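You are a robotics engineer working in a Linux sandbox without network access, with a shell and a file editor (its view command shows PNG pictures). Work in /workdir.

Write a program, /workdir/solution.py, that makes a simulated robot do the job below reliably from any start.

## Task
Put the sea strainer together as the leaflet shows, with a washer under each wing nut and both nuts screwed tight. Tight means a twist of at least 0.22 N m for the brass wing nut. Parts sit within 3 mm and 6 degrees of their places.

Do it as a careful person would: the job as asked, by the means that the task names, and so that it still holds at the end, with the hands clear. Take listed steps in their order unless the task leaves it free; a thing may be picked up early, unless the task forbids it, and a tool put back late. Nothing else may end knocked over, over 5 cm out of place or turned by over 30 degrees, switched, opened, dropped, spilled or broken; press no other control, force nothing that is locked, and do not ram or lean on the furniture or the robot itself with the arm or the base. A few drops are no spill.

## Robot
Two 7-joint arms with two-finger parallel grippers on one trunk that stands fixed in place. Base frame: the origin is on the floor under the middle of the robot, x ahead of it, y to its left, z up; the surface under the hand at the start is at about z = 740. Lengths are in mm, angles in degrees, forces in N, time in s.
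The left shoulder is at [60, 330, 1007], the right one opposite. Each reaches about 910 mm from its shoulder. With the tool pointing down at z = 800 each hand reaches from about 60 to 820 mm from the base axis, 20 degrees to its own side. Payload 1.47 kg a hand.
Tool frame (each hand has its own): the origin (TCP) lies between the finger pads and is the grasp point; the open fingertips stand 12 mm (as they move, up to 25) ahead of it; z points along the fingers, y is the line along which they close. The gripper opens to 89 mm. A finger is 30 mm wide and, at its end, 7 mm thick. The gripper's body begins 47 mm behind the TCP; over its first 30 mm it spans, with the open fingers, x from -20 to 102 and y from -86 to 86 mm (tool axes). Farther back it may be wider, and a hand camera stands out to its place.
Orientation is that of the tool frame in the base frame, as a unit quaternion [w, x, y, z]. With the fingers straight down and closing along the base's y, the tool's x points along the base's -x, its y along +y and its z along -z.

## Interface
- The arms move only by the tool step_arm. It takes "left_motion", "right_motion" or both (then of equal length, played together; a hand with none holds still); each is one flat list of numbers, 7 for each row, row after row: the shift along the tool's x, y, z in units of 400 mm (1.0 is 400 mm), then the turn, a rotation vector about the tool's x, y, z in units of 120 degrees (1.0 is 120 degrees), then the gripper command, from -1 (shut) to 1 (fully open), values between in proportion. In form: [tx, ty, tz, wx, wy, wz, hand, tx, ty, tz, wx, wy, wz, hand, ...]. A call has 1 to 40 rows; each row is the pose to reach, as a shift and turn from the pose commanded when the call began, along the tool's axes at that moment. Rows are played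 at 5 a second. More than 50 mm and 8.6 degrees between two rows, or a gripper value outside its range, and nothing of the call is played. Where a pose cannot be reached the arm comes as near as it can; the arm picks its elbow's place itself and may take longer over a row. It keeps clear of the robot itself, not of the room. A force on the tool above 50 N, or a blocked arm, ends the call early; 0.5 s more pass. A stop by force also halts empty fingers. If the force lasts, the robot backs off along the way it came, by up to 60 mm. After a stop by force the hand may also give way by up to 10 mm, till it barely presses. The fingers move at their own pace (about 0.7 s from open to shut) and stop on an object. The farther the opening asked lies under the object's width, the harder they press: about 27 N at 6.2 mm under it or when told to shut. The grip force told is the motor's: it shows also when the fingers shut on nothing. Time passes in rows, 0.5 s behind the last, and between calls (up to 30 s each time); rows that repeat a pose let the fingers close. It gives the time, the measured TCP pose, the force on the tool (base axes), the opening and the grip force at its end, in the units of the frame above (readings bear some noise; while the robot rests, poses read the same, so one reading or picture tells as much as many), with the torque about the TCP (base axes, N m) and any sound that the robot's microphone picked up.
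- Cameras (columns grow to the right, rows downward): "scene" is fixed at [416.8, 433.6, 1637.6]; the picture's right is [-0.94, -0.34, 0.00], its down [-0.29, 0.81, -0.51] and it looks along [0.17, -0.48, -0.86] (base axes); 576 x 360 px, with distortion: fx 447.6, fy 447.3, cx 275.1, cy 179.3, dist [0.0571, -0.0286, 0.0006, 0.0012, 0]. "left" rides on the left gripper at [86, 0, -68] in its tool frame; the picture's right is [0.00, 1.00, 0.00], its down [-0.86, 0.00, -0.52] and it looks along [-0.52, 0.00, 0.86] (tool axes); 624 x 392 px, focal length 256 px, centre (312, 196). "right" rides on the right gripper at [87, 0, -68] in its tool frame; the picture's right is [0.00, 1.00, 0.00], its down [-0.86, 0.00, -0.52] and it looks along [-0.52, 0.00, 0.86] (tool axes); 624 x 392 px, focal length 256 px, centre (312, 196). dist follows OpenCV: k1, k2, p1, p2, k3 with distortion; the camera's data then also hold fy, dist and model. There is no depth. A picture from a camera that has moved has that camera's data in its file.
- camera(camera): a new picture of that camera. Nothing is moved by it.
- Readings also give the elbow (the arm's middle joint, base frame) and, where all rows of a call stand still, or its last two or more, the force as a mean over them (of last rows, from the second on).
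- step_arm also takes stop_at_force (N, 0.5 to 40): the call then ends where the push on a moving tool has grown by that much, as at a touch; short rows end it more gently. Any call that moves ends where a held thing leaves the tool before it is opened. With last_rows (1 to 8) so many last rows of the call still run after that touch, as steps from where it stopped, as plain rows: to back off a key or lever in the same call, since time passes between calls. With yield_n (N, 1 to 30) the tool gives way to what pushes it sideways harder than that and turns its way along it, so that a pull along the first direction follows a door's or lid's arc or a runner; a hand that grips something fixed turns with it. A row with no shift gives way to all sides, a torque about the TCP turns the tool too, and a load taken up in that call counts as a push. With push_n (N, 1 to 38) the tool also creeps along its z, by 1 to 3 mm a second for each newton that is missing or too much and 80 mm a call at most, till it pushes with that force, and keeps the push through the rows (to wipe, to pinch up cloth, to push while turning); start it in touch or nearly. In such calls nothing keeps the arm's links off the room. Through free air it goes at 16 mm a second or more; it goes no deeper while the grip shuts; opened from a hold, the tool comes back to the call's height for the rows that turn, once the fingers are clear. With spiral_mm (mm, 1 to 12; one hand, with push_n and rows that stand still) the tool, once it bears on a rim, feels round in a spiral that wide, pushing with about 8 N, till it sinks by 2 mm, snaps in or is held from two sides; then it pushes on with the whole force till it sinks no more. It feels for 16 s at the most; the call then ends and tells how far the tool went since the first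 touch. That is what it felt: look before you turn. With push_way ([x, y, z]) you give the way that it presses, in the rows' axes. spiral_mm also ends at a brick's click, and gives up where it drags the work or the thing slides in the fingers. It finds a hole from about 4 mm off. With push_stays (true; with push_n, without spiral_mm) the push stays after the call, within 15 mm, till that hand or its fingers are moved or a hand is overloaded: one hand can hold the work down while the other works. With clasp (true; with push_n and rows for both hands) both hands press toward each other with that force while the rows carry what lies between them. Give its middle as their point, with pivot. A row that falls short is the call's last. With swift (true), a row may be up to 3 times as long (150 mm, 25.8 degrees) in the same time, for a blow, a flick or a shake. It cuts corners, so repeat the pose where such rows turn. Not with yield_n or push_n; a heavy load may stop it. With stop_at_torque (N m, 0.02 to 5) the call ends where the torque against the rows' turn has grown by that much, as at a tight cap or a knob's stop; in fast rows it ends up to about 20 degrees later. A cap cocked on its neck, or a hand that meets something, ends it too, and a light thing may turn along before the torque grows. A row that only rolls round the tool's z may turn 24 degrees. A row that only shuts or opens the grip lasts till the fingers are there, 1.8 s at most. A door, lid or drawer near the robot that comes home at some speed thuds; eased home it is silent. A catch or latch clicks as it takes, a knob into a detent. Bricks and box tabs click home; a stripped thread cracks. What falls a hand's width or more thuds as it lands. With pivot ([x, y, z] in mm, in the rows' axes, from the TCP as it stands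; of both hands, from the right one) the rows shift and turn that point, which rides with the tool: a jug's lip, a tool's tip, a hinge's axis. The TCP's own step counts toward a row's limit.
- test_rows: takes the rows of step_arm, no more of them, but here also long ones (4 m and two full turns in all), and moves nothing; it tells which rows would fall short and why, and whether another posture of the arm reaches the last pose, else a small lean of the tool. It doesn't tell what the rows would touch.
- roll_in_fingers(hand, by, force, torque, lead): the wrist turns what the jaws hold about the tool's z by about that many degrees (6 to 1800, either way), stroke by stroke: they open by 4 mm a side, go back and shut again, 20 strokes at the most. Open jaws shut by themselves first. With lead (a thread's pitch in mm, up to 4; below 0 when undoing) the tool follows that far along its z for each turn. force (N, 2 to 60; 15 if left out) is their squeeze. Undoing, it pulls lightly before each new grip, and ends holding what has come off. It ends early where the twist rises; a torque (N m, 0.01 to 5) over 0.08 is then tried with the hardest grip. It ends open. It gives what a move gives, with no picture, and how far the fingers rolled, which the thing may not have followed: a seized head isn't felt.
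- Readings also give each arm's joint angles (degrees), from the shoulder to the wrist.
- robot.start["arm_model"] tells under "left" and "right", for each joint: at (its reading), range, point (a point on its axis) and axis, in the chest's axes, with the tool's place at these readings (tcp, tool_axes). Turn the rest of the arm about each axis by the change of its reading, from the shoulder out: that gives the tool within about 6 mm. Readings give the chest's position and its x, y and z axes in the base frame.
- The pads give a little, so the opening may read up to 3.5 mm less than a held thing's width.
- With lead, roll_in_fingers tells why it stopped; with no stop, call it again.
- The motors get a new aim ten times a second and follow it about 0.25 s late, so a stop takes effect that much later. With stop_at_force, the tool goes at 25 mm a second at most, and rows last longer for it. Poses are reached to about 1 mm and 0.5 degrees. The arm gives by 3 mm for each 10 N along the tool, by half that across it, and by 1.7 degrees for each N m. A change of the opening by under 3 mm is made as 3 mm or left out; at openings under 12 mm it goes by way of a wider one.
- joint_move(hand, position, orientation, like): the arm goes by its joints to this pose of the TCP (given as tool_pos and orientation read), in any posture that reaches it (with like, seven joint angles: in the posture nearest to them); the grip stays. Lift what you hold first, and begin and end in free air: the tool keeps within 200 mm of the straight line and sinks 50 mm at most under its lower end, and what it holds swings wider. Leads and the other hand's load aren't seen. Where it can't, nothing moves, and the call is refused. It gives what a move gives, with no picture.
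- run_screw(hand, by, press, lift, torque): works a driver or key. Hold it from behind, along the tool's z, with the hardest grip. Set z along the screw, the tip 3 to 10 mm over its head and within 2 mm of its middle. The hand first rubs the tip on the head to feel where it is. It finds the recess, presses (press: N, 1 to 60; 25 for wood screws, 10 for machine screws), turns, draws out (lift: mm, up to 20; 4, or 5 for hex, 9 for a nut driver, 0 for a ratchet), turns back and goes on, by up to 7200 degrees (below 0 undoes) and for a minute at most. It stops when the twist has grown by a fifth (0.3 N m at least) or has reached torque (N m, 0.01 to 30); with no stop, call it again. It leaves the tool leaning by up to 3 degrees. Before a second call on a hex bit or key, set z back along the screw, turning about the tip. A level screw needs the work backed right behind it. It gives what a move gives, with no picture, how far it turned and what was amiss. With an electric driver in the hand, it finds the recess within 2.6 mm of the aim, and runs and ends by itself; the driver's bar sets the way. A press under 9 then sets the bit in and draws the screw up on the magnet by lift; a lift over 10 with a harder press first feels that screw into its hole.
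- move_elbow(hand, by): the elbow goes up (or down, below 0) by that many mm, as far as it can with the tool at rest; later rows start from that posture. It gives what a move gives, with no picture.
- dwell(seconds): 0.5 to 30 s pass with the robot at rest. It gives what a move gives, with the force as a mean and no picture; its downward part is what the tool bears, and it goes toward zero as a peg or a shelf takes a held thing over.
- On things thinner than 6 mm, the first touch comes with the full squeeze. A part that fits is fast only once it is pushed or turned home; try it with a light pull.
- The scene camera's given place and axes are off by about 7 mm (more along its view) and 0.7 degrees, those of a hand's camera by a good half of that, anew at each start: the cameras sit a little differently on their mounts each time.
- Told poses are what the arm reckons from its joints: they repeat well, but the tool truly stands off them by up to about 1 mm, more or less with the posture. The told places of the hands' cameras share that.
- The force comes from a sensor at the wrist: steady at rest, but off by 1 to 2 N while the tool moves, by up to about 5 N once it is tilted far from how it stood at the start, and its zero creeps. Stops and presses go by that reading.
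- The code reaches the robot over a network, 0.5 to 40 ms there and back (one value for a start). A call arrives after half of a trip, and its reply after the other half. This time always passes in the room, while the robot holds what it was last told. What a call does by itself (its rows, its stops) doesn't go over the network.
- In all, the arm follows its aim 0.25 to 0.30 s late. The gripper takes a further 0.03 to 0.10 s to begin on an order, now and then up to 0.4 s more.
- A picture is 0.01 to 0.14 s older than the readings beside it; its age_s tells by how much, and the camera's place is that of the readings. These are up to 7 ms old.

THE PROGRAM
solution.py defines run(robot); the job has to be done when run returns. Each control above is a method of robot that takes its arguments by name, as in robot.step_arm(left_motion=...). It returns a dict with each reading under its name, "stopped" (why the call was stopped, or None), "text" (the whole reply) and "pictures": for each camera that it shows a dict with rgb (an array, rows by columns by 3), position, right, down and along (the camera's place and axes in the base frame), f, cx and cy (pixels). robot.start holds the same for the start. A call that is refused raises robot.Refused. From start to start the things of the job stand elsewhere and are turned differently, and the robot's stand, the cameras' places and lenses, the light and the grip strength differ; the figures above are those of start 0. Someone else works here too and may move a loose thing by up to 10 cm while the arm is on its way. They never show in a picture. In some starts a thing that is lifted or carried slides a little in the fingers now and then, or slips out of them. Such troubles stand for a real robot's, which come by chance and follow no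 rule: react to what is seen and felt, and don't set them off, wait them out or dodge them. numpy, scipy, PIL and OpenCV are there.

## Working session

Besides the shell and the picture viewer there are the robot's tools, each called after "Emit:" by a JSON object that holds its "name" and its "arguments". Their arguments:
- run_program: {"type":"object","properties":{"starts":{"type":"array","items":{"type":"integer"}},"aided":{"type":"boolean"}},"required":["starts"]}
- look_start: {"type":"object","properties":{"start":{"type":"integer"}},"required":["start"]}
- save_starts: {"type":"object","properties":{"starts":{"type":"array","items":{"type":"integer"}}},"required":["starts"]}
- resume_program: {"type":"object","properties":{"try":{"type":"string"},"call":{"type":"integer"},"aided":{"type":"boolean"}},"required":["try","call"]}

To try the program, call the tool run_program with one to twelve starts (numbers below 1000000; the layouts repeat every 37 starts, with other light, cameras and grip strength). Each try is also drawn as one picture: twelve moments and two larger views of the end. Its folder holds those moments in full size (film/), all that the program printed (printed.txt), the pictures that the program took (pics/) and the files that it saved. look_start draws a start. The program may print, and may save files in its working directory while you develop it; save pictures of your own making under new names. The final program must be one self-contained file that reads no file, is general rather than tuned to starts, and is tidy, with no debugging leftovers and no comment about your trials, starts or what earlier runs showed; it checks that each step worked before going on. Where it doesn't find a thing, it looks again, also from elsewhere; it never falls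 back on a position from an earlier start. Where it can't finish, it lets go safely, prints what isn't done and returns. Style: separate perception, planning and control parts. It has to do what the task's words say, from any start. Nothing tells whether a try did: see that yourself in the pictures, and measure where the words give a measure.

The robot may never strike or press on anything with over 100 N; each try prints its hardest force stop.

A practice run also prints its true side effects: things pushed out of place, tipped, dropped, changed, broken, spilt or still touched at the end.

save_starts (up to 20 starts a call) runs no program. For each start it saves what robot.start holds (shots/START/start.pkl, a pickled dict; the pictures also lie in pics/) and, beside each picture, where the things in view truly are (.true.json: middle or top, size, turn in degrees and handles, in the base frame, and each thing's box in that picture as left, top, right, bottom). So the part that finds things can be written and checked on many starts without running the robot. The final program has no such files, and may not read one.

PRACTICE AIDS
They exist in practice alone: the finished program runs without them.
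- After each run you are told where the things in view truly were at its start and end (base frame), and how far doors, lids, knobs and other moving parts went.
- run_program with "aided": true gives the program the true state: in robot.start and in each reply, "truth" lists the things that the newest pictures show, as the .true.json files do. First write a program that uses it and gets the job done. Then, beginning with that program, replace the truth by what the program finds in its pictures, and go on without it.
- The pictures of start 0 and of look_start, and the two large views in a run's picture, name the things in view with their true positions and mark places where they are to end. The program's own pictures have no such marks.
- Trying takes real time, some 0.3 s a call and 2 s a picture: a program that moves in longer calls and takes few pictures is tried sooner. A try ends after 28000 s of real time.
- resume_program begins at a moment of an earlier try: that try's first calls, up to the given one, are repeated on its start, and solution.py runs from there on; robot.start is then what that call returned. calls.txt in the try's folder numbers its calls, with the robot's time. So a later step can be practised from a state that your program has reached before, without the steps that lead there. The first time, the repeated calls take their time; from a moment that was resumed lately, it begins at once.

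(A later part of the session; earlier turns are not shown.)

View /workdir/v/m.png

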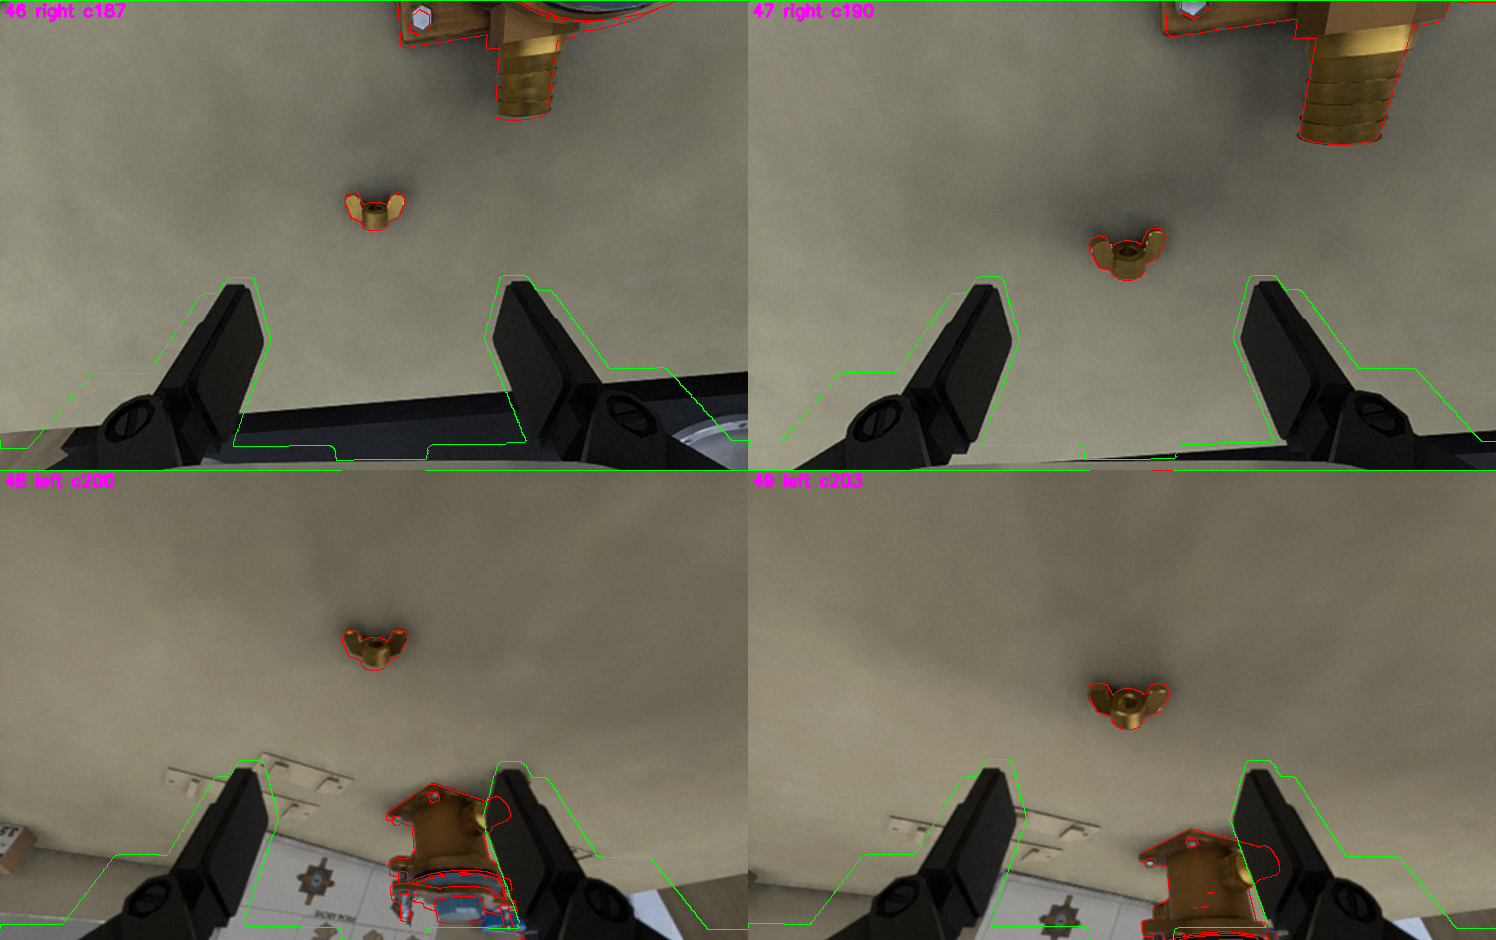

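```bash
cd /workdir; wc -l src/*.py dev/hook.py; cat src/p0_base.py
```

```text
  200 src/p0_base.py
  376 src/p1_see.py
  224 src/p2_world.py
  366 src/p3_plan.py
  166 src/p4_ctl.py
  492 src/p5_job.py
   77 dev/hook.py
 1901 total
"""Assemble the sea strainer: basket, seal, lid, yoke, two washers and two wing nuts.

Perception fits models of the parts to the pictures, planning picks a hand, a grip and a free way,
control plays the moves, and the job runs the leaflet's steps and checks each of them.
Lengths are in mm, angles in degrees; a pose is a 4 x 4 matrix in the base frame.
"""
import itertools
from collections import namedtuple

import cv2
import numpy as np
from scipy.spatial.transform import Rotation

# ======================================================================================
# Geometry
# ======================================================================================

HANDS = ("left", "right")
TABLE_Z = 740.0
UP = np.array([0.0, 0.0, 1.0])


def pose(rotation=np.eye(3), position=(0, 0, 0)):
    matrix = np.eye(4)
    matrix[:3, :3], matrix[:3, 3] = rotation, position
    return matrix


def shift(x=0.0, y=0.0, z=0.0):
    return pose(position=(x, y, z))


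def turn(x=0.0, y=0.0, z=0.0):
    """The turn by a rotation vector."""
    return pose(cv2.Rodrigues(np.radians([x, y, z]))[0])


def turn_about(point, vector):
    return shift(*point) @ turn(*vector) @ shift(*-np.asarray(point))


def inverse(matrix):
    return pose(matrix[:3, :3].T, -matrix[:3, :3].T @ matrix[:3, 3])


def apply(matrix, points):
    return np.asarray(points) @ matrix[:3, :3].T + matrix[:3, 3]


def rotation_vector(matrix):
    return Rotation.from_matrix(matrix[:3, :3]).as_rotvec(degrees=True)


def norm(vector):
    return np.linalg.norm(vector, axis=-1)


def unit(vector):
    return vector / (norm(vector)[..., None] + 1e-12)


def bearing(vector):
    return float(np.degrees(np.arctan2(vector[1], vector[0])))


def tilt(matrix):
    """The angle between a pose's z axis and the upright."""
    return float(np.degrees(np.arccos(np.clip(matrix[2, 2], -1, 1))))


def wrap(angle, period=360.0):
    return (angle + period / 2) % period - period / 2


def swing(source, target):
    """The rotation vector of the shortest turn from one direction to another."""
    axis = np.cross(source, target)
    return unit(axis) * np.degrees(np.arctan2(norm(axis), np.dot(source, target)))


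def ramp(value, low, high):
    return np.clip((value - low) / (high - low), 0, 1)


# ======================================================================================
# Models of the parts and of the gripper
# ======================================================================================

BRONZE, BRASS, STEEL, BLACK, BLUE, MESH = range(1, 7)

STUD_Y, STUD_TOP, LIP_TOP = 68.0, 117.0, 84.0
THREAD_PITCH = 1.25


class Shape:
    """A rigid thing as a union of convex solids, each given by its corners and its material."""

    def __init__(self, solids):
        self.points = np.vstack([corners for corners, _ in solids])
        self.materials = np.array([material for _, material in solids])
        self.counts = np.array([len(corners) for corners, _ in solids])
        self.starts = np.cumsum(self.counts) - self.counts
        self.middle = (self.points.min(0) + self.points.max(0)) / 2
        self.radius = norm(self.points - self.middle).max()


def circle(radius, sides=32, centre=(0, 0)):
    """A polygon that keeps as close to the circle as it can."""
    angles = np.linspace(0, 2 * np.pi, sides, endpoint=False)
    radius = radius * 3 / (1 + 2 * np.cos(np.pi / sides))
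    return radius * np.c_[np.cos(angles), np.sin(angles)] + centre


def rectangle(width, length, corner=0.5):
    rim = circle(corner, 16)
    return rim + np.sign(rim + 1e-9) * (width / 2 - corner, length / 2 - corner)


def prism(outline, low, high, material, layers=1, place=np.eye(4), top=None):
    top = outline if top is None else top
    rims = [np.c_[outline + (top - outline) * t, np.full(len(outline), low + (high - low) * t)]
            for t in np.linspace(0, 1, layers + 1)]
    return [(apply(place, np.vstack(pair)), material) for pair in zip(rims, rims[1:])]


def ring(outer, inner, low, high, material, sides=32, centre=(0, 0)):
    a, b = circle(outer, sides, centre), circle(inner, sides, centre)
    return [prism(np.array([a[i - 1], a[i], b[i], b[i - 1]]), low, high, material)[0] for i in range(sides)]


def box(x, y, z):
    return [(np.array(list(itertools.product(x, y, z)), float), BLACK)]


def body_shape():
    solids = prism(rectangle(90.5, 110.5, 2.5), 0, 6, BRONZE) + prism(circle(39.7), 6, 70, BRONZE, 6)
    solids += ring(48, 35, 70, 79.3, BRONZE) + ring(37, 35, 80, LIP_TOP, BRONZE, 24)
    for side, height in ((1, 49.0), (-1, 29.0)):
        outlet = shift(z=height) @ turn(y=90 * side)
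        solids += prism(circle(11.6, 16), 51, 82, BRONZE, place=outlet)
        solids += prism(circle(16.4, 6), 36, 51, BRONZE, place=outlet)
        solids += prism(rectangle(24.4, 44, 10) + (0, side * 58), 69.8, 78.8, BRONZE)
        solids += prism(circle(3.9, 12, (0, side * STUD_Y)), 79, STUD_TOP, STEEL, 10)
        for x in (-36, 36):
            solids += prism(circle(4.5, 6, (x, side * 46)), 6, 12, STEEL)
    return Shape(solids)


def yoke_shape():
    solids = ring(35, 26, 0, 8, BRONZE)
    for side in (1, -1):
        solids += ring(12, 4.8, 0, 8, BRONZE, 16, (0, side * STUD_Y))
        for x, y in (((-12, 12), (29, 63.2)), ((-12, -4.8), (60, STUD_Y)), ((4.8, 12), (60, STUD_Y))):
            solids.append((box(x, np.array(y) * side, (0, 8))[0][0], BRONZE))
    return Shape(solids)


def nut_shape():
    wing = np.array([(7.2, 1.6), (15.7, 6.1), (18.3, 14.3), (19.1, 17.3), (18.1, 20.3), (14.1, 21.6), (11, 20.5), (7, 9.9)])
    solids = ring(8.9, 3.8, 0, 11.3, BRASS, 14)
    for side in (1, -1):
        solids += prism(wing * (side, 1), -2.3, 2.3, BRASS, place=turn(x=90))
    return Shape(solids)


SHAPES = {
    "body": body_shape(),
    "basket": Shape(prism(circle(29.8), 0, 54, MESH, 5) + prism(circle(33.2), 54.5, 56, STEEL)
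                    + prism(rectangle(7.6, 23.6, 1.5), 67.3, 85.3, BLACK, 2)),
    "seal": Shape(ring(45.8, 37.8, 0, 3.6, BLACK, 36)),
    "lid": Shape(prism(circle(32), 0, 7, BLUE) + prism(circle(45.8, 40), 7, 13, BLUE)
                 + prism(circle(25), 13, 34.8, BLUE, 3, top=circle(22.7))),
    "yoke": yoke_shape(),
    "washer": Shape(ring(11.9, 4.7, 0, 1.6, STEEL, 18)),
    "nut": nut_shape(),
}

# The height of each part's foot over the body's foot, once it is in its place.
SEAT_HEIGHT = {"basket": 14.0, "seal": 80.0, "lid": 77.0, "yoke": 91.0, "washer": 99.0, "nut": 101.0}


def tip_reach(gap):
    """How far the fingertips stand ahead of the TCP at an opening."""
    return -29.7 + 55 * np.sqrt(1 - ((gap / 2 - 9) / 55) ** 2)


def finger_boxes(gap):
    """Boxes (x, y and z ranges in the tool frame) round the two fingers and their links."""
    tip, half, boxes = tip_reach(gap), gap / 2, []
    for side in (1, -1):
        boxes.append(((-15, 15), (side * half, side * (half + 7)), (tip - 8, tip)))
        boxes.append(((-15, 15), (side * half, side * (half + 12)), (tip - 38, tip - 8)))
        boxes.append(((-17, 17), (side * half, side * (half + 24)), (tip - 54, tip - 38)))
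        boxes.append(((-17, 17), (side * min(half, 10), side * (half + 46)), (-80, tip - 54)))
    return boxes


PALM_BOXES = [((-24, 24), (-50, 50), (-75, -47)), ((-38, 38), (-50, 50), (-170, -75)),
              ((70, 107), (-18, 18), (-97, -58)), ((36, 80), (-10, 10), (-125, -85)),
              ((-57, -33), (-18, 18), (-117, -74))]
```

```bash
cd /workdir; cat src/p1_see.py
```

```text
# ======================================================================================
# Perception: pictures, and models fitted to them
# ======================================================================================

BENCH = ((250.0, 1050.0), (-650.0, 650.0))
HIDDEN = 255

Match = namedtuple("Match", "points pixels normals weights seen support fill ground")
Fit = namedtuple("Fit", "pose score seen ground", defaults=(0.0, 0.0, 0.0))


def on_bench(points):
    (near, far), (right, left) = BENCH
    return (points[..., 0] > near) & (points[..., 0] < far) & (points[..., 1] > right) & (points[..., 1] < left)


def grow(mask, radius):
    disc = cv2.getStructuringElement(cv2.MORPH_ELLIPSE, (2 * radius + 1,) * 2)
    return cv2.dilate(mask.view(np.uint8) if mask.dtype == bool else mask, disc).astype(mask.dtype)


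def sample(image, pixels):
    return cv2.remap(image, pixels.astype(np.float32), None, cv2.INTER_LINEAR, borderMode=cv2.BORDER_REPLICATE)


def look_up(image, pixels, outside):
    column, row = np.round(pixels[..., 0]).astype(int), np.round(pixels[..., 1]).astype(int)
    inside = (column >= 0) & (column < image.shape[1]) & (row >= 0) & (row < image.shape[0])
    return np.where(inside, image[row * inside, column * inside], outside)


def fill_hull(image, pixels, value):
    corners = np.round(np.clip(pixels, -1e4, 1e4) * 16).astype(np.int32)
    cv2.fillConvexPoly(image, cv2.convexHull(corners), value, shift=4)


class Camera:
    """What is learnt about a hand's camera: how it truly sits, and how it sees the bench top."""

    def __init__(self):
        self.correction = np.eye(4)
        self.calibrated = False
        self.table_colour = None


class View:
    """One picture, with a map for each material of how much each pixel looks like it."""

    def __init__(self, picture, camera, tool, gap):
        self.camera, self.tool = camera, tool
        self.rgb = picture["rgb"].astype(np.float32)
        self.size = np.array(self.rgb.shape[1::-1])
        self.focal, self.centre = picture["f"], np.array([picture["cx"], picture["cy"]]) - 0.5
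        axes = Rotation.from_matrix(np.array([picture["right"], picture["down"], picture["along"]]).T)
        self.told = pose(axes.as_matrix(), picture["position"])
        self.fingers = self._finger_mask(gap)
        self._classify()

    @property
    def place(self):
        return self.told @ self.camera.correction

    def project(self, points, place=None):
        local = apply(inverse(self.place if place is None else place), points)
        return local[..., :2] / np.maximum(local[..., 2:], 5.0) * self.focal + self.centre

    def scale(self, point):
        """Pixels to a millimetre at a point."""
        return self.focal / max(apply(inverse(self.place), point)[2], 5.0)

    def meet_level(self, pixels, height):
        """Where the rays through pixels come down to a height."""
        place = self.place
        rays = (pixels - self.centre) / self.focal @ place[:3, :2].T + place[:3, 2]
        return place[:3, 3] + rays * ((height - place[2, 3]) / np.minimum(rays[..., 2], -1e-3))[..., None]

    def _finger_mask(self, gap):
        mask = np.zeros(self.rgb.shape[:2], np.uint8)
        for ranges in finger_boxes(gap) + PALM_BOXES[:1]:
            fill_hull(mask, self.project(apply(self.tool, list(itertools.product(*ranges)))), 1)
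        return grow(mask > 0, 3 if self.camera.calibrated else 11)

    def _classify(self):
        red, green, blue = cv2.split(np.log(cv2.GaussianBlur(self.rgb, (0, 0), 0.8) + 8))
        colour = cv2.merge([red - green, blue - green, green])
        colour -= self._table_colours(colour)
        warmth = 0.45 * colour[..., 0] - 0.89 * colour[..., 1]
        blueness = -colour[..., 0] - 0.45 * colour[..., 1]
        darkness = -colour[..., 2]
        warm = ramp(warmth, 0.06, 0.2)
        blue = ramp(blueness, 0.04, 0.14) * ramp(-warmth, 0.05, 0.15) * (1 - ramp(blueness, 0.5, 0.65))
        steel = ramp(-warmth, 0.025, 0.1) * (1 - ramp(blueness, 0.1, 0.2))
        self.likeness = {BRONZE: warm, BRASS: warm, BLUE: blue, STEEL: steel,
                         BLACK: ramp(darkness, 0.3, 0.8) * (1 - warm),
                         MESH: np.maximum(ramp(darkness, 0.2, 0.45) * (1 - warm) * (1 - blue), steel)}
        self.table = (np.hypot(warmth, blueness) < 0.08) & (darkness < 0.8)
        self.pale = (warmth < -0.08) & (darkness < 0.9)

    def _table_colours(self, colour):
        """The colour that the bare bench top would have at each pixel."""
        coarse = colour[2::4, 2::4]
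        pixels = np.dstack(np.meshgrid(np.arange(2, self.size[0], 4), np.arange(2, self.size[1], 4)))
        usable = on_bench(self.meet_level(pixels, TABLE_Z)) & ~self.fingers[2::4, 2::4] & (coarse[..., 2] > 3.8)
        tint = self.camera.table_colour
        if tint is None:
            counts = np.histogram2d(*coarse[usable][:, :2].T, 50, [(-0.5, 0.5)] * 2)[0]
            counts = cv2.GaussianBlur(counts, (0, 0), 0.8)
            peaks = np.argwhere((counts == grow(counts, 2)) & (counts > 0.3 * counts.max())) * 0.02 - 0.49
            tint = max(peaks, key=lambda peak: peak[0] - 2 * peak[1])
        for radius in (0.1, 0.06, 0.05):
            near = usable & (norm(coarse[..., :2] - tint) < radius)
            if near.sum() > 300:
                tint = np.median(coarse[near][:, :2], axis=0)
        self.camera.table_colour = tint
        level = np.median(coarse[near][:, 2]) if near.any() else np.median(coarse[..., 2])
        weight = (near & (coarse[..., 2] > level - 0.35)).astype(np.float32)
        total = cv2.GaussianBlur(coarse * weight[..., None], (0, 0), 7) + 0.01 * np.float32([*tint, level])
        local = total / (cv2.GaussianBlur(weight, (0, 0), 7)[..., None] + 0.01)
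        return cv2.resize(local, tuple(self.size), interpolation=cv2.INTER_LINEAR)


def paint(view, models, corner=(0, 0), size=None, zoom=1.0):
    """Draws (kind, pose) models as the view would see them: 8 * (index + 1) + material at each pixel."""
    size = view.size if size is None else size
    solids = []
    for index, (kind, place) in enumerate(models):
        shape = SHAPES[kind]
        points = apply(place, shape.points)
        pixels = (view.project(points) - corner) * zoom
        shown = ((np.maximum.reduceat(pixels, shape.starts) > 0).all(1)
                 & (np.minimum.reduceat(pixels, shape.starts) < size).all(1))
        heights = np.add.reduceat(points[:, 2], shape.starts) / shape.counts
        solids += [(heights[i], 8 * (index + 1) + int(shape.materials[i]), pixels[start:start + shape.counts[i]])
                   for i, start in zip(np.flatnonzero(shown), shape.starts[shown])]
    image = np.zeros((size[1], size[0]), np.uint8)
    for _, label, pixels in sorted(solids, key=lambda solid: solid[0]):
        fill_hull(image, pixels, label)
    return image


def outline(view, kind, place):
    """Points round each solid's outline: in the model's frame, in the picture, their normals and materials."""
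    shape = SHAPES[kind]
    pixels = view.project(apply(place, shape.points)).clip(-2000, 2000).astype(np.float32)
    hulls = [start + cv2.convexHull(pixels[start:start + count], returnPoints=False)[:, 0]
             for start, count in zip(shape.starts, shape.counts)]
    first, second = np.concatenate(hulls), np.concatenate([np.roll(hull, -1) for hull in hulls])
    materials = np.repeat(shape.materials, [len(hull) for hull in hulls])
    lengths = norm(pixels[second] - pixels[first])
    ends = np.cumsum(lengths)
    marks = np.arange(0.5, ends[-1], np.clip(np.ptp(pixels, axis=0).max() / 50, 1.0, 3.0))
    side = np.searchsorted(ends, marks)
    share = ((ends[side] - marks) / lengths[side])[:, None]
    points = shape.points[first[side]] * share + shape.points[second[side]] * (1 - share)
    along = unit(pixels[second] - pixels[first])[side]
    return points, view.project(apply(place, points)), np.c_[along[:, 1], -along[:, 0]], materials[side]


def find_edges(view, pixels, normals, materials, reach):
    """For each outline point, the offset to the likeliest edge within reach, and that edge's strength."""
    offsets = np.arange(-reach - 2.5, reach + 2.6, 0.5)
    lines = pixels[:, None] + normals[:, None] * offsets[:, None]
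    across = np.c_[-normals[:, 1], normals[:, 0]][:, None]
    colours = sum(sample(view.rgb, lines + across * side) for side in (-0.8, 0, 0.8)) / 3
    step = colours[:, 6:-2] - colours[:, 2:-6]
    contrast = norm(step) + 2.5 * norm(step - step.mean(2, keepdims=True))
    contrast *= 100 / (colours[:, 4:-4].mean((1, 2))[:, None] + 25)
    likeness = np.zeros(lines.shape[:2], np.float32)
    for material in np.unique(materials):
        likeness[materials == material] = sample(view.likeness[material], lines[materials == material])
    strength = contrast * (0.15 + 0.85 * ramp(likeness[:, :-8] - likeness[:, 8:], -0.05, 0.35))
    offsets = offsets[4:-4]
    before, at, after = contrast[:, :-2], contrast[:, 1:-1], contrast[:, 2:]
    strength = strength[:, 1:-1] * (at >= before) * (at >= after)
    best = np.argmax(np.sqrt(strength) * np.exp(-0.5 * (offsets[1:-1] / reach) ** 2), axis=1)
    before, at, after, strength = (values[np.arange(len(best)), best] for values in (before, at, after, strength))
    return offsets[best + 1] + 0.25 * np.clip((before - after) / (before - 2 * at + after - 1e-6), -1, 1), strength


def match(view, kind, place, others, reach):
    """Pairs the visible outline of a model with edges in the picture; None where too little of it shows."""
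    if (apply(inverse(view.place), place[:3, 3])[2]) < 30:
        return None
    points, pixels, normals, materials = outline(view, kind, place)
    corner, far = np.maximum(pixels.min(0) - 5, 0), np.minimum(pixels.max(0) + 5, view.size - 1)
    if (far - corner < 8).any():
        return None
    zoom = np.clip(330 / (far - corner).max(), 1.5, 4.0)
    size = np.ceil((far - corner) * zoom).astype(int)
    labels = paint(view, [(kind, place)] + others, corner, size, zoom)
    to_view = np.array([[1 / zoom, 0, corner[0]], [0, 1 / zoom, corner[1]]])

    def window(image):
        return cv2.warpAffine(image, to_view, tuple(size), flags=cv2.WARP_INVERSE_MAP | cv2.INTER_LINEAR)

    labels[window(view.fingers.view(np.uint8)) > 0] = HIDDEN
    inner, outer, beyond = (look_up(labels, (pixels + normals * offset - corner) * zoom, HIDDEN)
                            for offset in (-0.7, 1.0, 2.0))
    clear = (inner == 8 + materials) & (pixels > 3).all(1) & (pixels < view.size - 4).all(1)
    for label in (outer, beyond):
        clear &= (label != HIDDEN) & (label % 8 != materials)
    if clear.sum() < 12:
        return None
    areas = {material: labels == 8 + material for material in np.unique(materials)}
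    area = sum(mask.sum() for mask in areas.values())
    fill = sum(window(view.likeness[material])[mask].sum() for material, mask in areas.items()) / area
    low = pixels.min(0)
    whole = paint(view, [(kind, place)], low, np.full(2, 100), 98 / np.ptp(pixels, axis=0).max())
    seen = area / zoom ** 2 / (np.count_nonzero(whole) * (np.ptp(pixels, axis=0).max() / 98) ** 2)
    around = look_up(view.table, (pixels + 4 * normals)[clear & (beyond == 0)], False)
    points, pixels, normals = points[clear], pixels[clear], normals[clear]
    offsets, strength = find_edges(view, pixels, normals, materials[clear], reach)
    weights = ramp(strength, 4, 25)
    tolerance = 0.7 + 0.45 * view.scale(place[:3, 3])
    support = np.mean(ramp(strength, 4, 12) * np.exp(-0.5 * (offsets / tolerance) ** 2))
    return Match(points, pixels + normals * offsets[:, None], normals, weights, min(seen, 1.0), support, fill,
                 around.mean() if len(around) else 1.0)


def misses(view, found, place, camera_place=None):
    return ((view.project(apply(place, found.points), camera_place) - found.pixels) * found.normals).sum(1)


def robust_step(residuals, values, spreads, weights, width):
    """One linearised step of a robust least-squares fit whose values are expected near zero."""
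    base = residuals(values)
    slopes = np.array([(residuals(values + 0.01 * axis) - base) / 0.01 for axis in np.eye(len(values))]).T
    prior, change = 2.0 / np.asarray(spreads, float) ** 2, np.zeros(len(values))
    for _ in range(5):
        left = base + slopes @ change
        trust = weights / (1 + (left / width) ** 2)
        change -= np.linalg.solve(slopes.T @ (slopes * trust[:, None]) + np.diag(prior),
                                  slopes.T @ (trust * left) + prior * (values + change))
    return values + change


def score_of(found):
    return found.support * ramp(found.fill, 0.15, 0.6)


def fit(views, kind, guess, spreads, others, reach=5.0, axes=np.eye(4)):
    """Fits a model's pose to views; spreads tell how far it may shift and turn along the given axes."""
    frame = pose(axes[:3, :3], apply(guess, SHAPES[kind].middle))
    local = inverse(frame) @ guess

    def placed(values):
        return frame @ shift(*values[:3]) @ turn(*values[3:]) @ local

    values = np.zeros(6)
    for width in np.geomspace(max(reach, 2.0), 2.0, 2 + int(np.sqrt(3 * reach))):
        pairs = [(view, match(view, kind, placed(values), others, width)) for view in views]
        pairs = [(view, found) for view, found in pairs if found]
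        if not pairs:
            return Fit(guess)
        values = robust_step(lambda trial: np.concatenate([misses(view, found, placed(trial)) for view, found in pairs]),
                             values, spreads, np.concatenate([found.weights for _, found in pairs]), width / 2.5)
    finals = [found for found in (match(view, kind, placed(values), others, 2.5) for view in views) if found]
    if not finals:
        return Fit(guess)
    seen = [found.seen for found in finals]
    score = np.average([score_of(found) for found in finals], weights=seen)
    return Fit(placed(values), score, max(seen), max(found.ground for found in finals))


def calibrate(views, body, others):
    """Finds how a camera truly sits on its hand, from views of the body; returns the body's pose."""
    camera = views[0].camera
    body = pose(body[:3, :3], (*body[:2, 3], TABLE_Z))

    def placed(values):
        return shift(*values[6:9]) @ body @ turn(z=values[9]), shift(*values[:3]) @ turn(*values[3:6])

    starts = [fit([view], "body", body, (8, 8, 4, 1, 1, 3), others, 12.0) for view in views]
    pairs = [(view, match(view, "body", start.pose, others, 2.0)) for view, start in zip(views, starts)]
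    values = np.zeros(10)
    for width in (6.0, 3.0, 2.0, 2.0):
        pairs = [(view, found) for view, found in pairs if found and found.support > 0.3]
        if len(pairs) < 2:
            return None

        def residuals(trial):
            place, correction = placed(trial)
            return np.concatenate([misses(view, found, place, view.told @ correction) for view, found in pairs])

        values = robust_step(residuals, values, (1.5, 1.5, 1.5, 0.2, 0.2, 0.2, 10, 10, 0.15, 5),
                             np.concatenate([found.weights for _, found in pairs]), width / 2.5)
        place, camera.correction = placed(values)
        pairs = [(view, match(view, "body", place, others, 3.0)) for view, _ in pairs]
    camera.calibrated = True
    return place


def lying(kind, attitude):
    """The pose of a part at rest on the level z = 0 in an attitude, with its middle over the origin."""
    points = apply(attitude, SHAPES[kind].points)
    return shift(*-apply(attitude, SHAPES[kind].middle)[:2], -points[:, 2].min()) @ attitude


def resting_poses(kind, attitudes, period):
    return [turn(z=yaw) @ lying(kind, attitude) for attitude in attitudes for yaw in np.arange(0, period, 12.0)]


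RESTING = {
    "body": resting_poses("body", [turn()], 360),
    "yoke": resting_poses("yoke", [turn()], 180),
    "lid": resting_poses("lid", [turn(), turn(x=180)], 1) + resting_poses("lid", [turn(x=132)], 360),
    "basket": resting_poses("basket", [turn()], 180) + resting_poses("basket", [turn(x=87), turn(x=87) @ turn(z=90)], 360),
    "seal": resting_poses("seal", [turn()], 1),
    "nut": resting_poses("nut", [turn(x=tip) @ turn(z=roll) for tip, roll in
                                 ((90, 0), (90, 21), (90, -21), (121, 0))], 360)
    + resting_poses("nut", [turn()], 180),
    "washer": resting_poses("washer", [turn()], 1),
}
MAIN_MATERIAL = {"body": BRONZE, "yoke": BRONZE, "lid": BLUE, "basket": MESH, "seal": BLACK, "nut": BRASS,
                 "washer": STEEL}
LOOSE_SPREADS = {"body": (10, 10, 2, 0.3, 0.3, 10), "yoke": (10, 10, 4, 4, 4, 10), "lid": (10, 10, 2, 2, 2, 0.01),
                 "basket": (10, 10, 1, 1, 1, 25), "seal": (10, 10, 4, 4, 4, 0.01), "nut": (6, 6, 1, 5, 5, 10),
                 "washer": (6, 6, 2, 1.5, 1.5, 0.01)}


def patches(view, kind, covered, height):
    """The places of patches of a part's colour and about its size that no known thing accounts for."""
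    radius = SHAPES[kind].radius
    mask = (view.likeness[MAIN_MATERIAL[kind]] > 0.5) & ~covered
    if kind == "basket":
        mask = (view.likeness[STEEL] > 0.8) & ~covered
    count, _, stats, _ = cv2.connectedComponentsWithStats(grow(mask, 1).view(np.uint8))
    for left, top, width, depth, area in stats[1:]:
        point = view.meet_level(np.array([left + width / 2, top + depth / 2]), height)
        span = 2 * radius * view.scale(point)
        if on_bench(point) and span > 11 and 0.35 * span < max(width, depth) < 2.2 * span and area > 0.05 * span ** 2:
            yield point


def accounted_for(view, models):
    return view.fingers | grow(paint(view, models) > 0, 2 if view.camera.calibrated else 5)


def best_resting_poses(view, kind, covered, point, level):
    """The resting poses near a point whose silhouettes cover the most of the part's colour."""
    shape = SHAPES[kind]
    zoom = 20 / (shape.radius * view.scale(point))
    corner = view.project(point) - 48 / zoom
    evidence = np.where(covered, 0, 2 * view.likeness[MAIN_MATERIAL[kind]] - 1).astype(np.float32)
    evidence = cv2.warpAffine(evidence, np.array([[zoom, 0, -corner[0] * zoom], [0, zoom, -corner[1] * zoom]]), (97, 97))
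    ranked = []
    for resting in RESTING[kind]:
        place = shift(*point[:2], level) @ resting
        stencil = paint(view, [(kind, place)], corner + 16 / zoom, (65, 65), zoom) > 0
        _, cover, _, at = cv2.minMaxLoc(cv2.matchTemplate(evidence, stencil.astype(np.float32), cv2.TM_CCORR))
        moved = view.meet_level(view.project(point) + (np.array(at) - 16) / zoom, point[2]) - point
        if cover > 0.1 * stencil.sum():
            ranked.append((cover, shift(*moved) @ place))
    ranked.sort(key=lambda entry: -entry[0])
    chosen = []
    for _, place in ranked:
        if all(norm(rotation_vector(inverse(place) @ other)) > 19 for other in chosen):
            chosen.append(place)
        if len(chosen) == {"nut": 5, "basket": 4}.get(kind, 2):
            break
    return chosen


def search(view, kind, others, level=TABLE_Z, wanted=lambda point: True):
    """All fits of a part that may be resting on a level in this view, the best first."""
    covered = accounted_for(view, others)
    height = level + (55.0 if kind == "basket" else apply(RESTING[kind][0], SHAPES[kind].middle)[2])
    fits = []
    for point in filter(wanted, patches(view, kind, covered, height)):
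        reach = np.clip(0.12 * SHAPES[kind].radius * view.scale(point), 3, 8)
        tries = [fit([view], kind, guess, LOOSE_SPREADS[kind], others, reach)
                 for guess in best_resting_poses(view, kind, covered, point, level)]
        fits += sorted(tries, key=lambda found: -found.score * found.seen ** 0.25)[:1]
    return sorted(fits, key=lambda found: -found.score)
```

```bash
cd /workdir; cat src/p2_world.py
```

```text
# ======================================================================================
# Perception: what is known of the bench
# ======================================================================================

LOOSE, HELD, SEATED = "loose", "held", "seated"
GRID_CORNER, GRID_SHAPE, GRID_CELL = np.array([170.0, -750.0]), (200, 300), 5.0
FOUND_SCORE, KEPT_SCORE = 0.58, 0.45


class Ground:
    """An upper bound on the height of unknown things, cut down along each ray that runs free."""

    LEVELS = (0, 12, 25, 45, 70, 100, 135, 170, 205, 240)
    TALLEST = 275.0

    def __init__(self):
        self.cells = GRID_CORNER + GRID_CELL * (np.dstack(np.indices(GRID_SHAPE)) + 0.5)
        self.height = np.full(GRID_SHAPE, self.TALLEST, np.float32)
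        self.viewed = np.zeros(GRID_SHAPE, bool)
        self.bare_looks = np.zeros(GRID_SHAPE)
        self.marked_looks = np.zeros(GRID_SHAPE)

    @property
    def smooth(self):
        """Where the top is bare and shows no edge of a rest or the like."""
        return (self.bare_looks > 0) & (self.marked_looks <= 0.2 * self.bare_looks)

    def carve(self, view, models):
        known = np.zeros(view.fingers.shape, np.uint8)
        for kind, place in models:
            fill_hull(known, view.project(apply(place, SHAPES[kind].points)), 1)
        known = grow(known > 0, 4)
        table = self._large_patches(view.table | known, 4000)
        tall = self._hulls(self._large_patches(view.pale & ~known & ~view.fingers, 1200))
        bench = np.zeros(table.shape, np.uint8)
        if table.any():
            fill_hull(bench, cv2.findNonZero((table & ~view.fingers).view(np.uint8))[:, 0], 1)
        free = ~grow(~(table | ((bench == 0) & ~grow(tall, 6))) | view.fingers, 1)
        for level in self.LEVELS:
            unsure = self.height > level
            pixels = view.project(np.c_[self.cells[unsure], np.full(unsure.sum(), TABLE_Z + level)])
            self.height[unsure] = np.where(look_up(free, pixels, False), level, self.height[unsure])
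        points = np.dstack([self.cells, np.full(GRID_SHAPE, TABLE_Z)])
        pixels = view.project(points)
        self.viewed |= look_up(~view.fingers, pixels, False)
        bare = look_up(view.table & table & ~grow(known | view.fingers, 5), pixels, False)
        bare &= norm(points - view.place[:3, 3]) < 2 * view.focal
        self.bare_looks += bare
        self.marked_looks += bare & look_up(self._marks(view), pixels, False)

    @staticmethod
    def _large_patches(mask, area):
        mask = grow(~grow(~mask, 1), 1)
        _, labels, stats, _ = cv2.connectedComponentsWithStats(mask.view(np.uint8))
        return mask & (stats[:, cv2.CC_STAT_AREA] > area)[labels]

    @staticmethod
    def _hulls(mask):
        filled = np.zeros(mask.shape, np.uint8)
        for contour in cv2.findContours(grow(mask, 2).view(np.uint8), cv2.RETR_EXTERNAL, cv2.CHAIN_APPROX_SIMPLE)[0]:
            fill_hull(filled, contour[:, 0], 1)
        return filled > 0

    @staticmethod
    def _marks(view):
        shade = np.log(view.rgb.mean(2) + 8)
        detail = abs(cv2.GaussianBlur(shade, (0, 0), 1.0) - cv2.GaussianBlur(shade, (0, 0), 2.5))
        return grow(detail > max(0.012, 7 * np.median(detail)), 2)


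class Part:
    """A loose part of the strainer; its pose is None while its place is not known."""

    def __init__(self, kind):
        self.kind, self.state = kind, LOOSE
        self.pose, self.score, self.views = None, 0.0, []
        self.last_place = None
        self.failed_grips = []
        self.stud = None

    @property
    def middle(self):
        return apply(self.pose, SHAPES[self.kind].middle)

    def put(self, place, score=1.0, views=()):
        self.pose, self.score, self.views = place, score, list(views)
        self.last_place = self.middle

    def forget(self):
        self.state, self.pose, self.views = LOOSE, None, []


class World:
    """The body, the parts and the ground, kept up to date with every view."""

    def __init__(self):
        self.cameras = {hand: Camera() for hand in HANDS}
        self.ground = Ground()
        self.body, self.body_rating = None, 0.0
        self.parts = [Part(kind) for kind in ("yoke", "lid", "basket", "seal", "nut", "nut", "washer", "washer")]
        self.ruled_out = []

    def models(self, skip=None):
        known = [(part.kind, part.pose) for part in self.parts if part.pose is not None and part is not skip]
        return known if self.body is None else [("body", self.body)] + known

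    def seat(self, kind, stud=None, body=None):
        """Where a part belongs; stud is +1 or -1 for the parts that go on a stud."""
        return (self.body if body is None else body) @ shift(0, (stud or 0) * STUD_Y, SEAT_HEIGHT[kind])

    def seated(self, kind, stud=None):
        return next((part for part in self.parts if (part.kind, part.state, part.stud) == (kind, SEATED, stud)), None)

    def by_body(self, point, within=105.0):
        return norm(point[:2] - self.body[:2, 3]) < within

    def spot_body(self, view):
        """Takes the body's pose from this view if it shows it better than any before."""
        for found in search(view, "body", []):
            if found.score * found.seen > max(self.body_rating, 0.12) and found.ground > 0.4:
                self.body, self.body_rating = found.pose, found.score * found.seen
        self.ground.carve(view, self.models())

    def body_in(self, view):
        """The body's pose as this view shows it, which takes out the small errors of the arm's posture."""
        found = fit([view], "body", self.body, (0.8, 0.8, 0.3, 0.01, 0.01, 0.3), self.models()[1:], 4.0)
        return found.pose if found.score > 0.35 else self.body

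    def update(self, view):
        for part in self.parts:
            if part.state == LOOSE and part.pose is not None:
                self._follow(part, view)
        for kind in dict.fromkeys(part.kind for part in self.parts):
            self._discover(kind, view)
        self.ground.carve(view, self.models())

    def _follow(self, part, view):
        """Refines a known part's pose, or gives the part up for lost where the view shows it is not there."""
        kind, others, middle = part.kind, self.models(part), part.middle
        here = match(view, kind, part.pose, others, 3.0)
        scale = view.scale(middle)
        if here is None or here.seen < 0.45 or scale < 0.45:
            return
        best_scale = max((earlier.scale(middle) for earlier in part.views), default=0.0)
        if scale < 0.6 * best_scale:
            if here.fill < 0.08 and here.seen > 0.8 and scale > 0.7:
                part.forget()
            return
        level = max(apply(part.pose, SHAPES[kind].points)[:, 2].min(), TABLE_Z)
        guesses = [part.pose] + best_resting_poses(view, kind, accounted_for(view, others), middle, level)
        reach = np.clip(4 * scale, 3, 8)
        fits = sorted((fit([view], kind, guess, LOOSE_SPREADS[kind], others, reach) for guess in guesses),
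                      key=lambda found: -found.score * found.seen ** 0.25)
        if fits[0].score < KEPT_SCORE:
            if here.seen > 0.65 or here.fill < 0.15:
                self.ruled_out.append((kind, middle, scale))
                part.forget()
            return
        views = sorted(part.views[-5:], key=lambda earlier: -earlier.scale(middle))[:2] + [view]
        if len(views) > 1:
            joint = max((fit(views, kind, found.pose, LOOSE_SPREADS[kind], others, 3.0) for found in fits[:3]),
                        key=lambda found: found.score)
            if fit([view], kind, joint.pose, (0.3,) * 6, others, 2.0).score > fits[0].score - 0.08:
                part.put(joint.pose, joint.score, part.views + [view])
                return
        part.put(fits[0].pose, fits[0].score, [view])

    def _discover(self, kind, view):
        """Searches the view for parts of a kind that are missing or were only poorly seen."""
        def open_parts():
            return sorted((part for part in self.parts if part.kind == kind and part.state == LOOSE
                           and (part.pose is None or part.score < 0.7)), key=lambda part: part.pose is not None)

        def plausible(point):
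            return not any(ruled == kind and norm(point[:2] - place[:2]) < 25 and view.scale(point) < 0.7 * scale
                           for ruled, place, scale in self.ruled_out)

        if not open_parts():
            return
        others = self.models()
        fits = [found for found in search(view, kind, others, wanted=plausible) if found.ground > 0.5]
        if any(part.last_place is not None for part in open_parts()):
            for level in {80.0, SEAT_HEIGHT[kind], SEAT_HEIGHT[kind] + 18}:
                fits += search(view, kind, others, TABLE_Z + level, lambda point: self.by_body(point) and plausible(point))
        taken = []
        for found in sorted(fits, key=lambda found: -found.score):
            middle = apply(found.pose, SHAPES[kind].middle)
            if (found.score < FOUND_SCORE or found.seen < 0.55 or not open_parts()
                    or any(norm(view.project(middle) - pixel) < 12 for pixel in taken)):
                continue
            part = open_parts()[0]
            if part.pose is None or found.score > part.score + 0.15:
                part.put(found.pose, found.score, [view])
                taken.append(view.project(middle))

    def in_hand(self, part, view, grip):
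        """Fits a held part, which is expected at the pose grip in the tool's frame."""
        others, spreads = self.models(part), (3.0, 0.5, 1.0, 1.0, 5.0, 3.0)
        pads = shift(z=20.0)

        def attempt(change):
            guess = view.tool @ pads @ change @ inverse(pads) @ grip
            return fit([view], part.kind, guess, spreads, others, 7.0, view.tool)

        best = attempt(np.eye(4))
        if best.score < 0.7:
            changes = [shift(x=x, z=z) for x, z in ((6, 0), (-6, 0), (0, 4), (12, 0), (-12, 0))]
            changes += [turn(y=angle) for angle in (12, -12, 28, -28)]
            if part.kind == "nut":
                changes += [turn(x=angle) for angle in (25, -25, 70, -70, 110, -110)]
            other = max(map(attempt, changes), key=lambda found: found.score)
            best = other if other.score > best.score + 0.05 else best
        return best

    def on_seat(self, part, views, guess):
        """Fits a part that was let go on the body; returns the fit and its pose in its seat's frame."""
        body = self.body_in(views[-1])
        spreads = (2.0, 2.0, 2.0, 2.0, 2.0, 5.0)
        if part.stud:
            spreads = (0.4, 0.4, 3.0, 2.0, 2.0, 15.0)
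        found = fit(views, part.kind, body @ inverse(self.body) @ guess, spreads, self.models(part), 6.0)
        return found, inverse(self.seat(part.kind, part.stud, body)) @ found.pose
```

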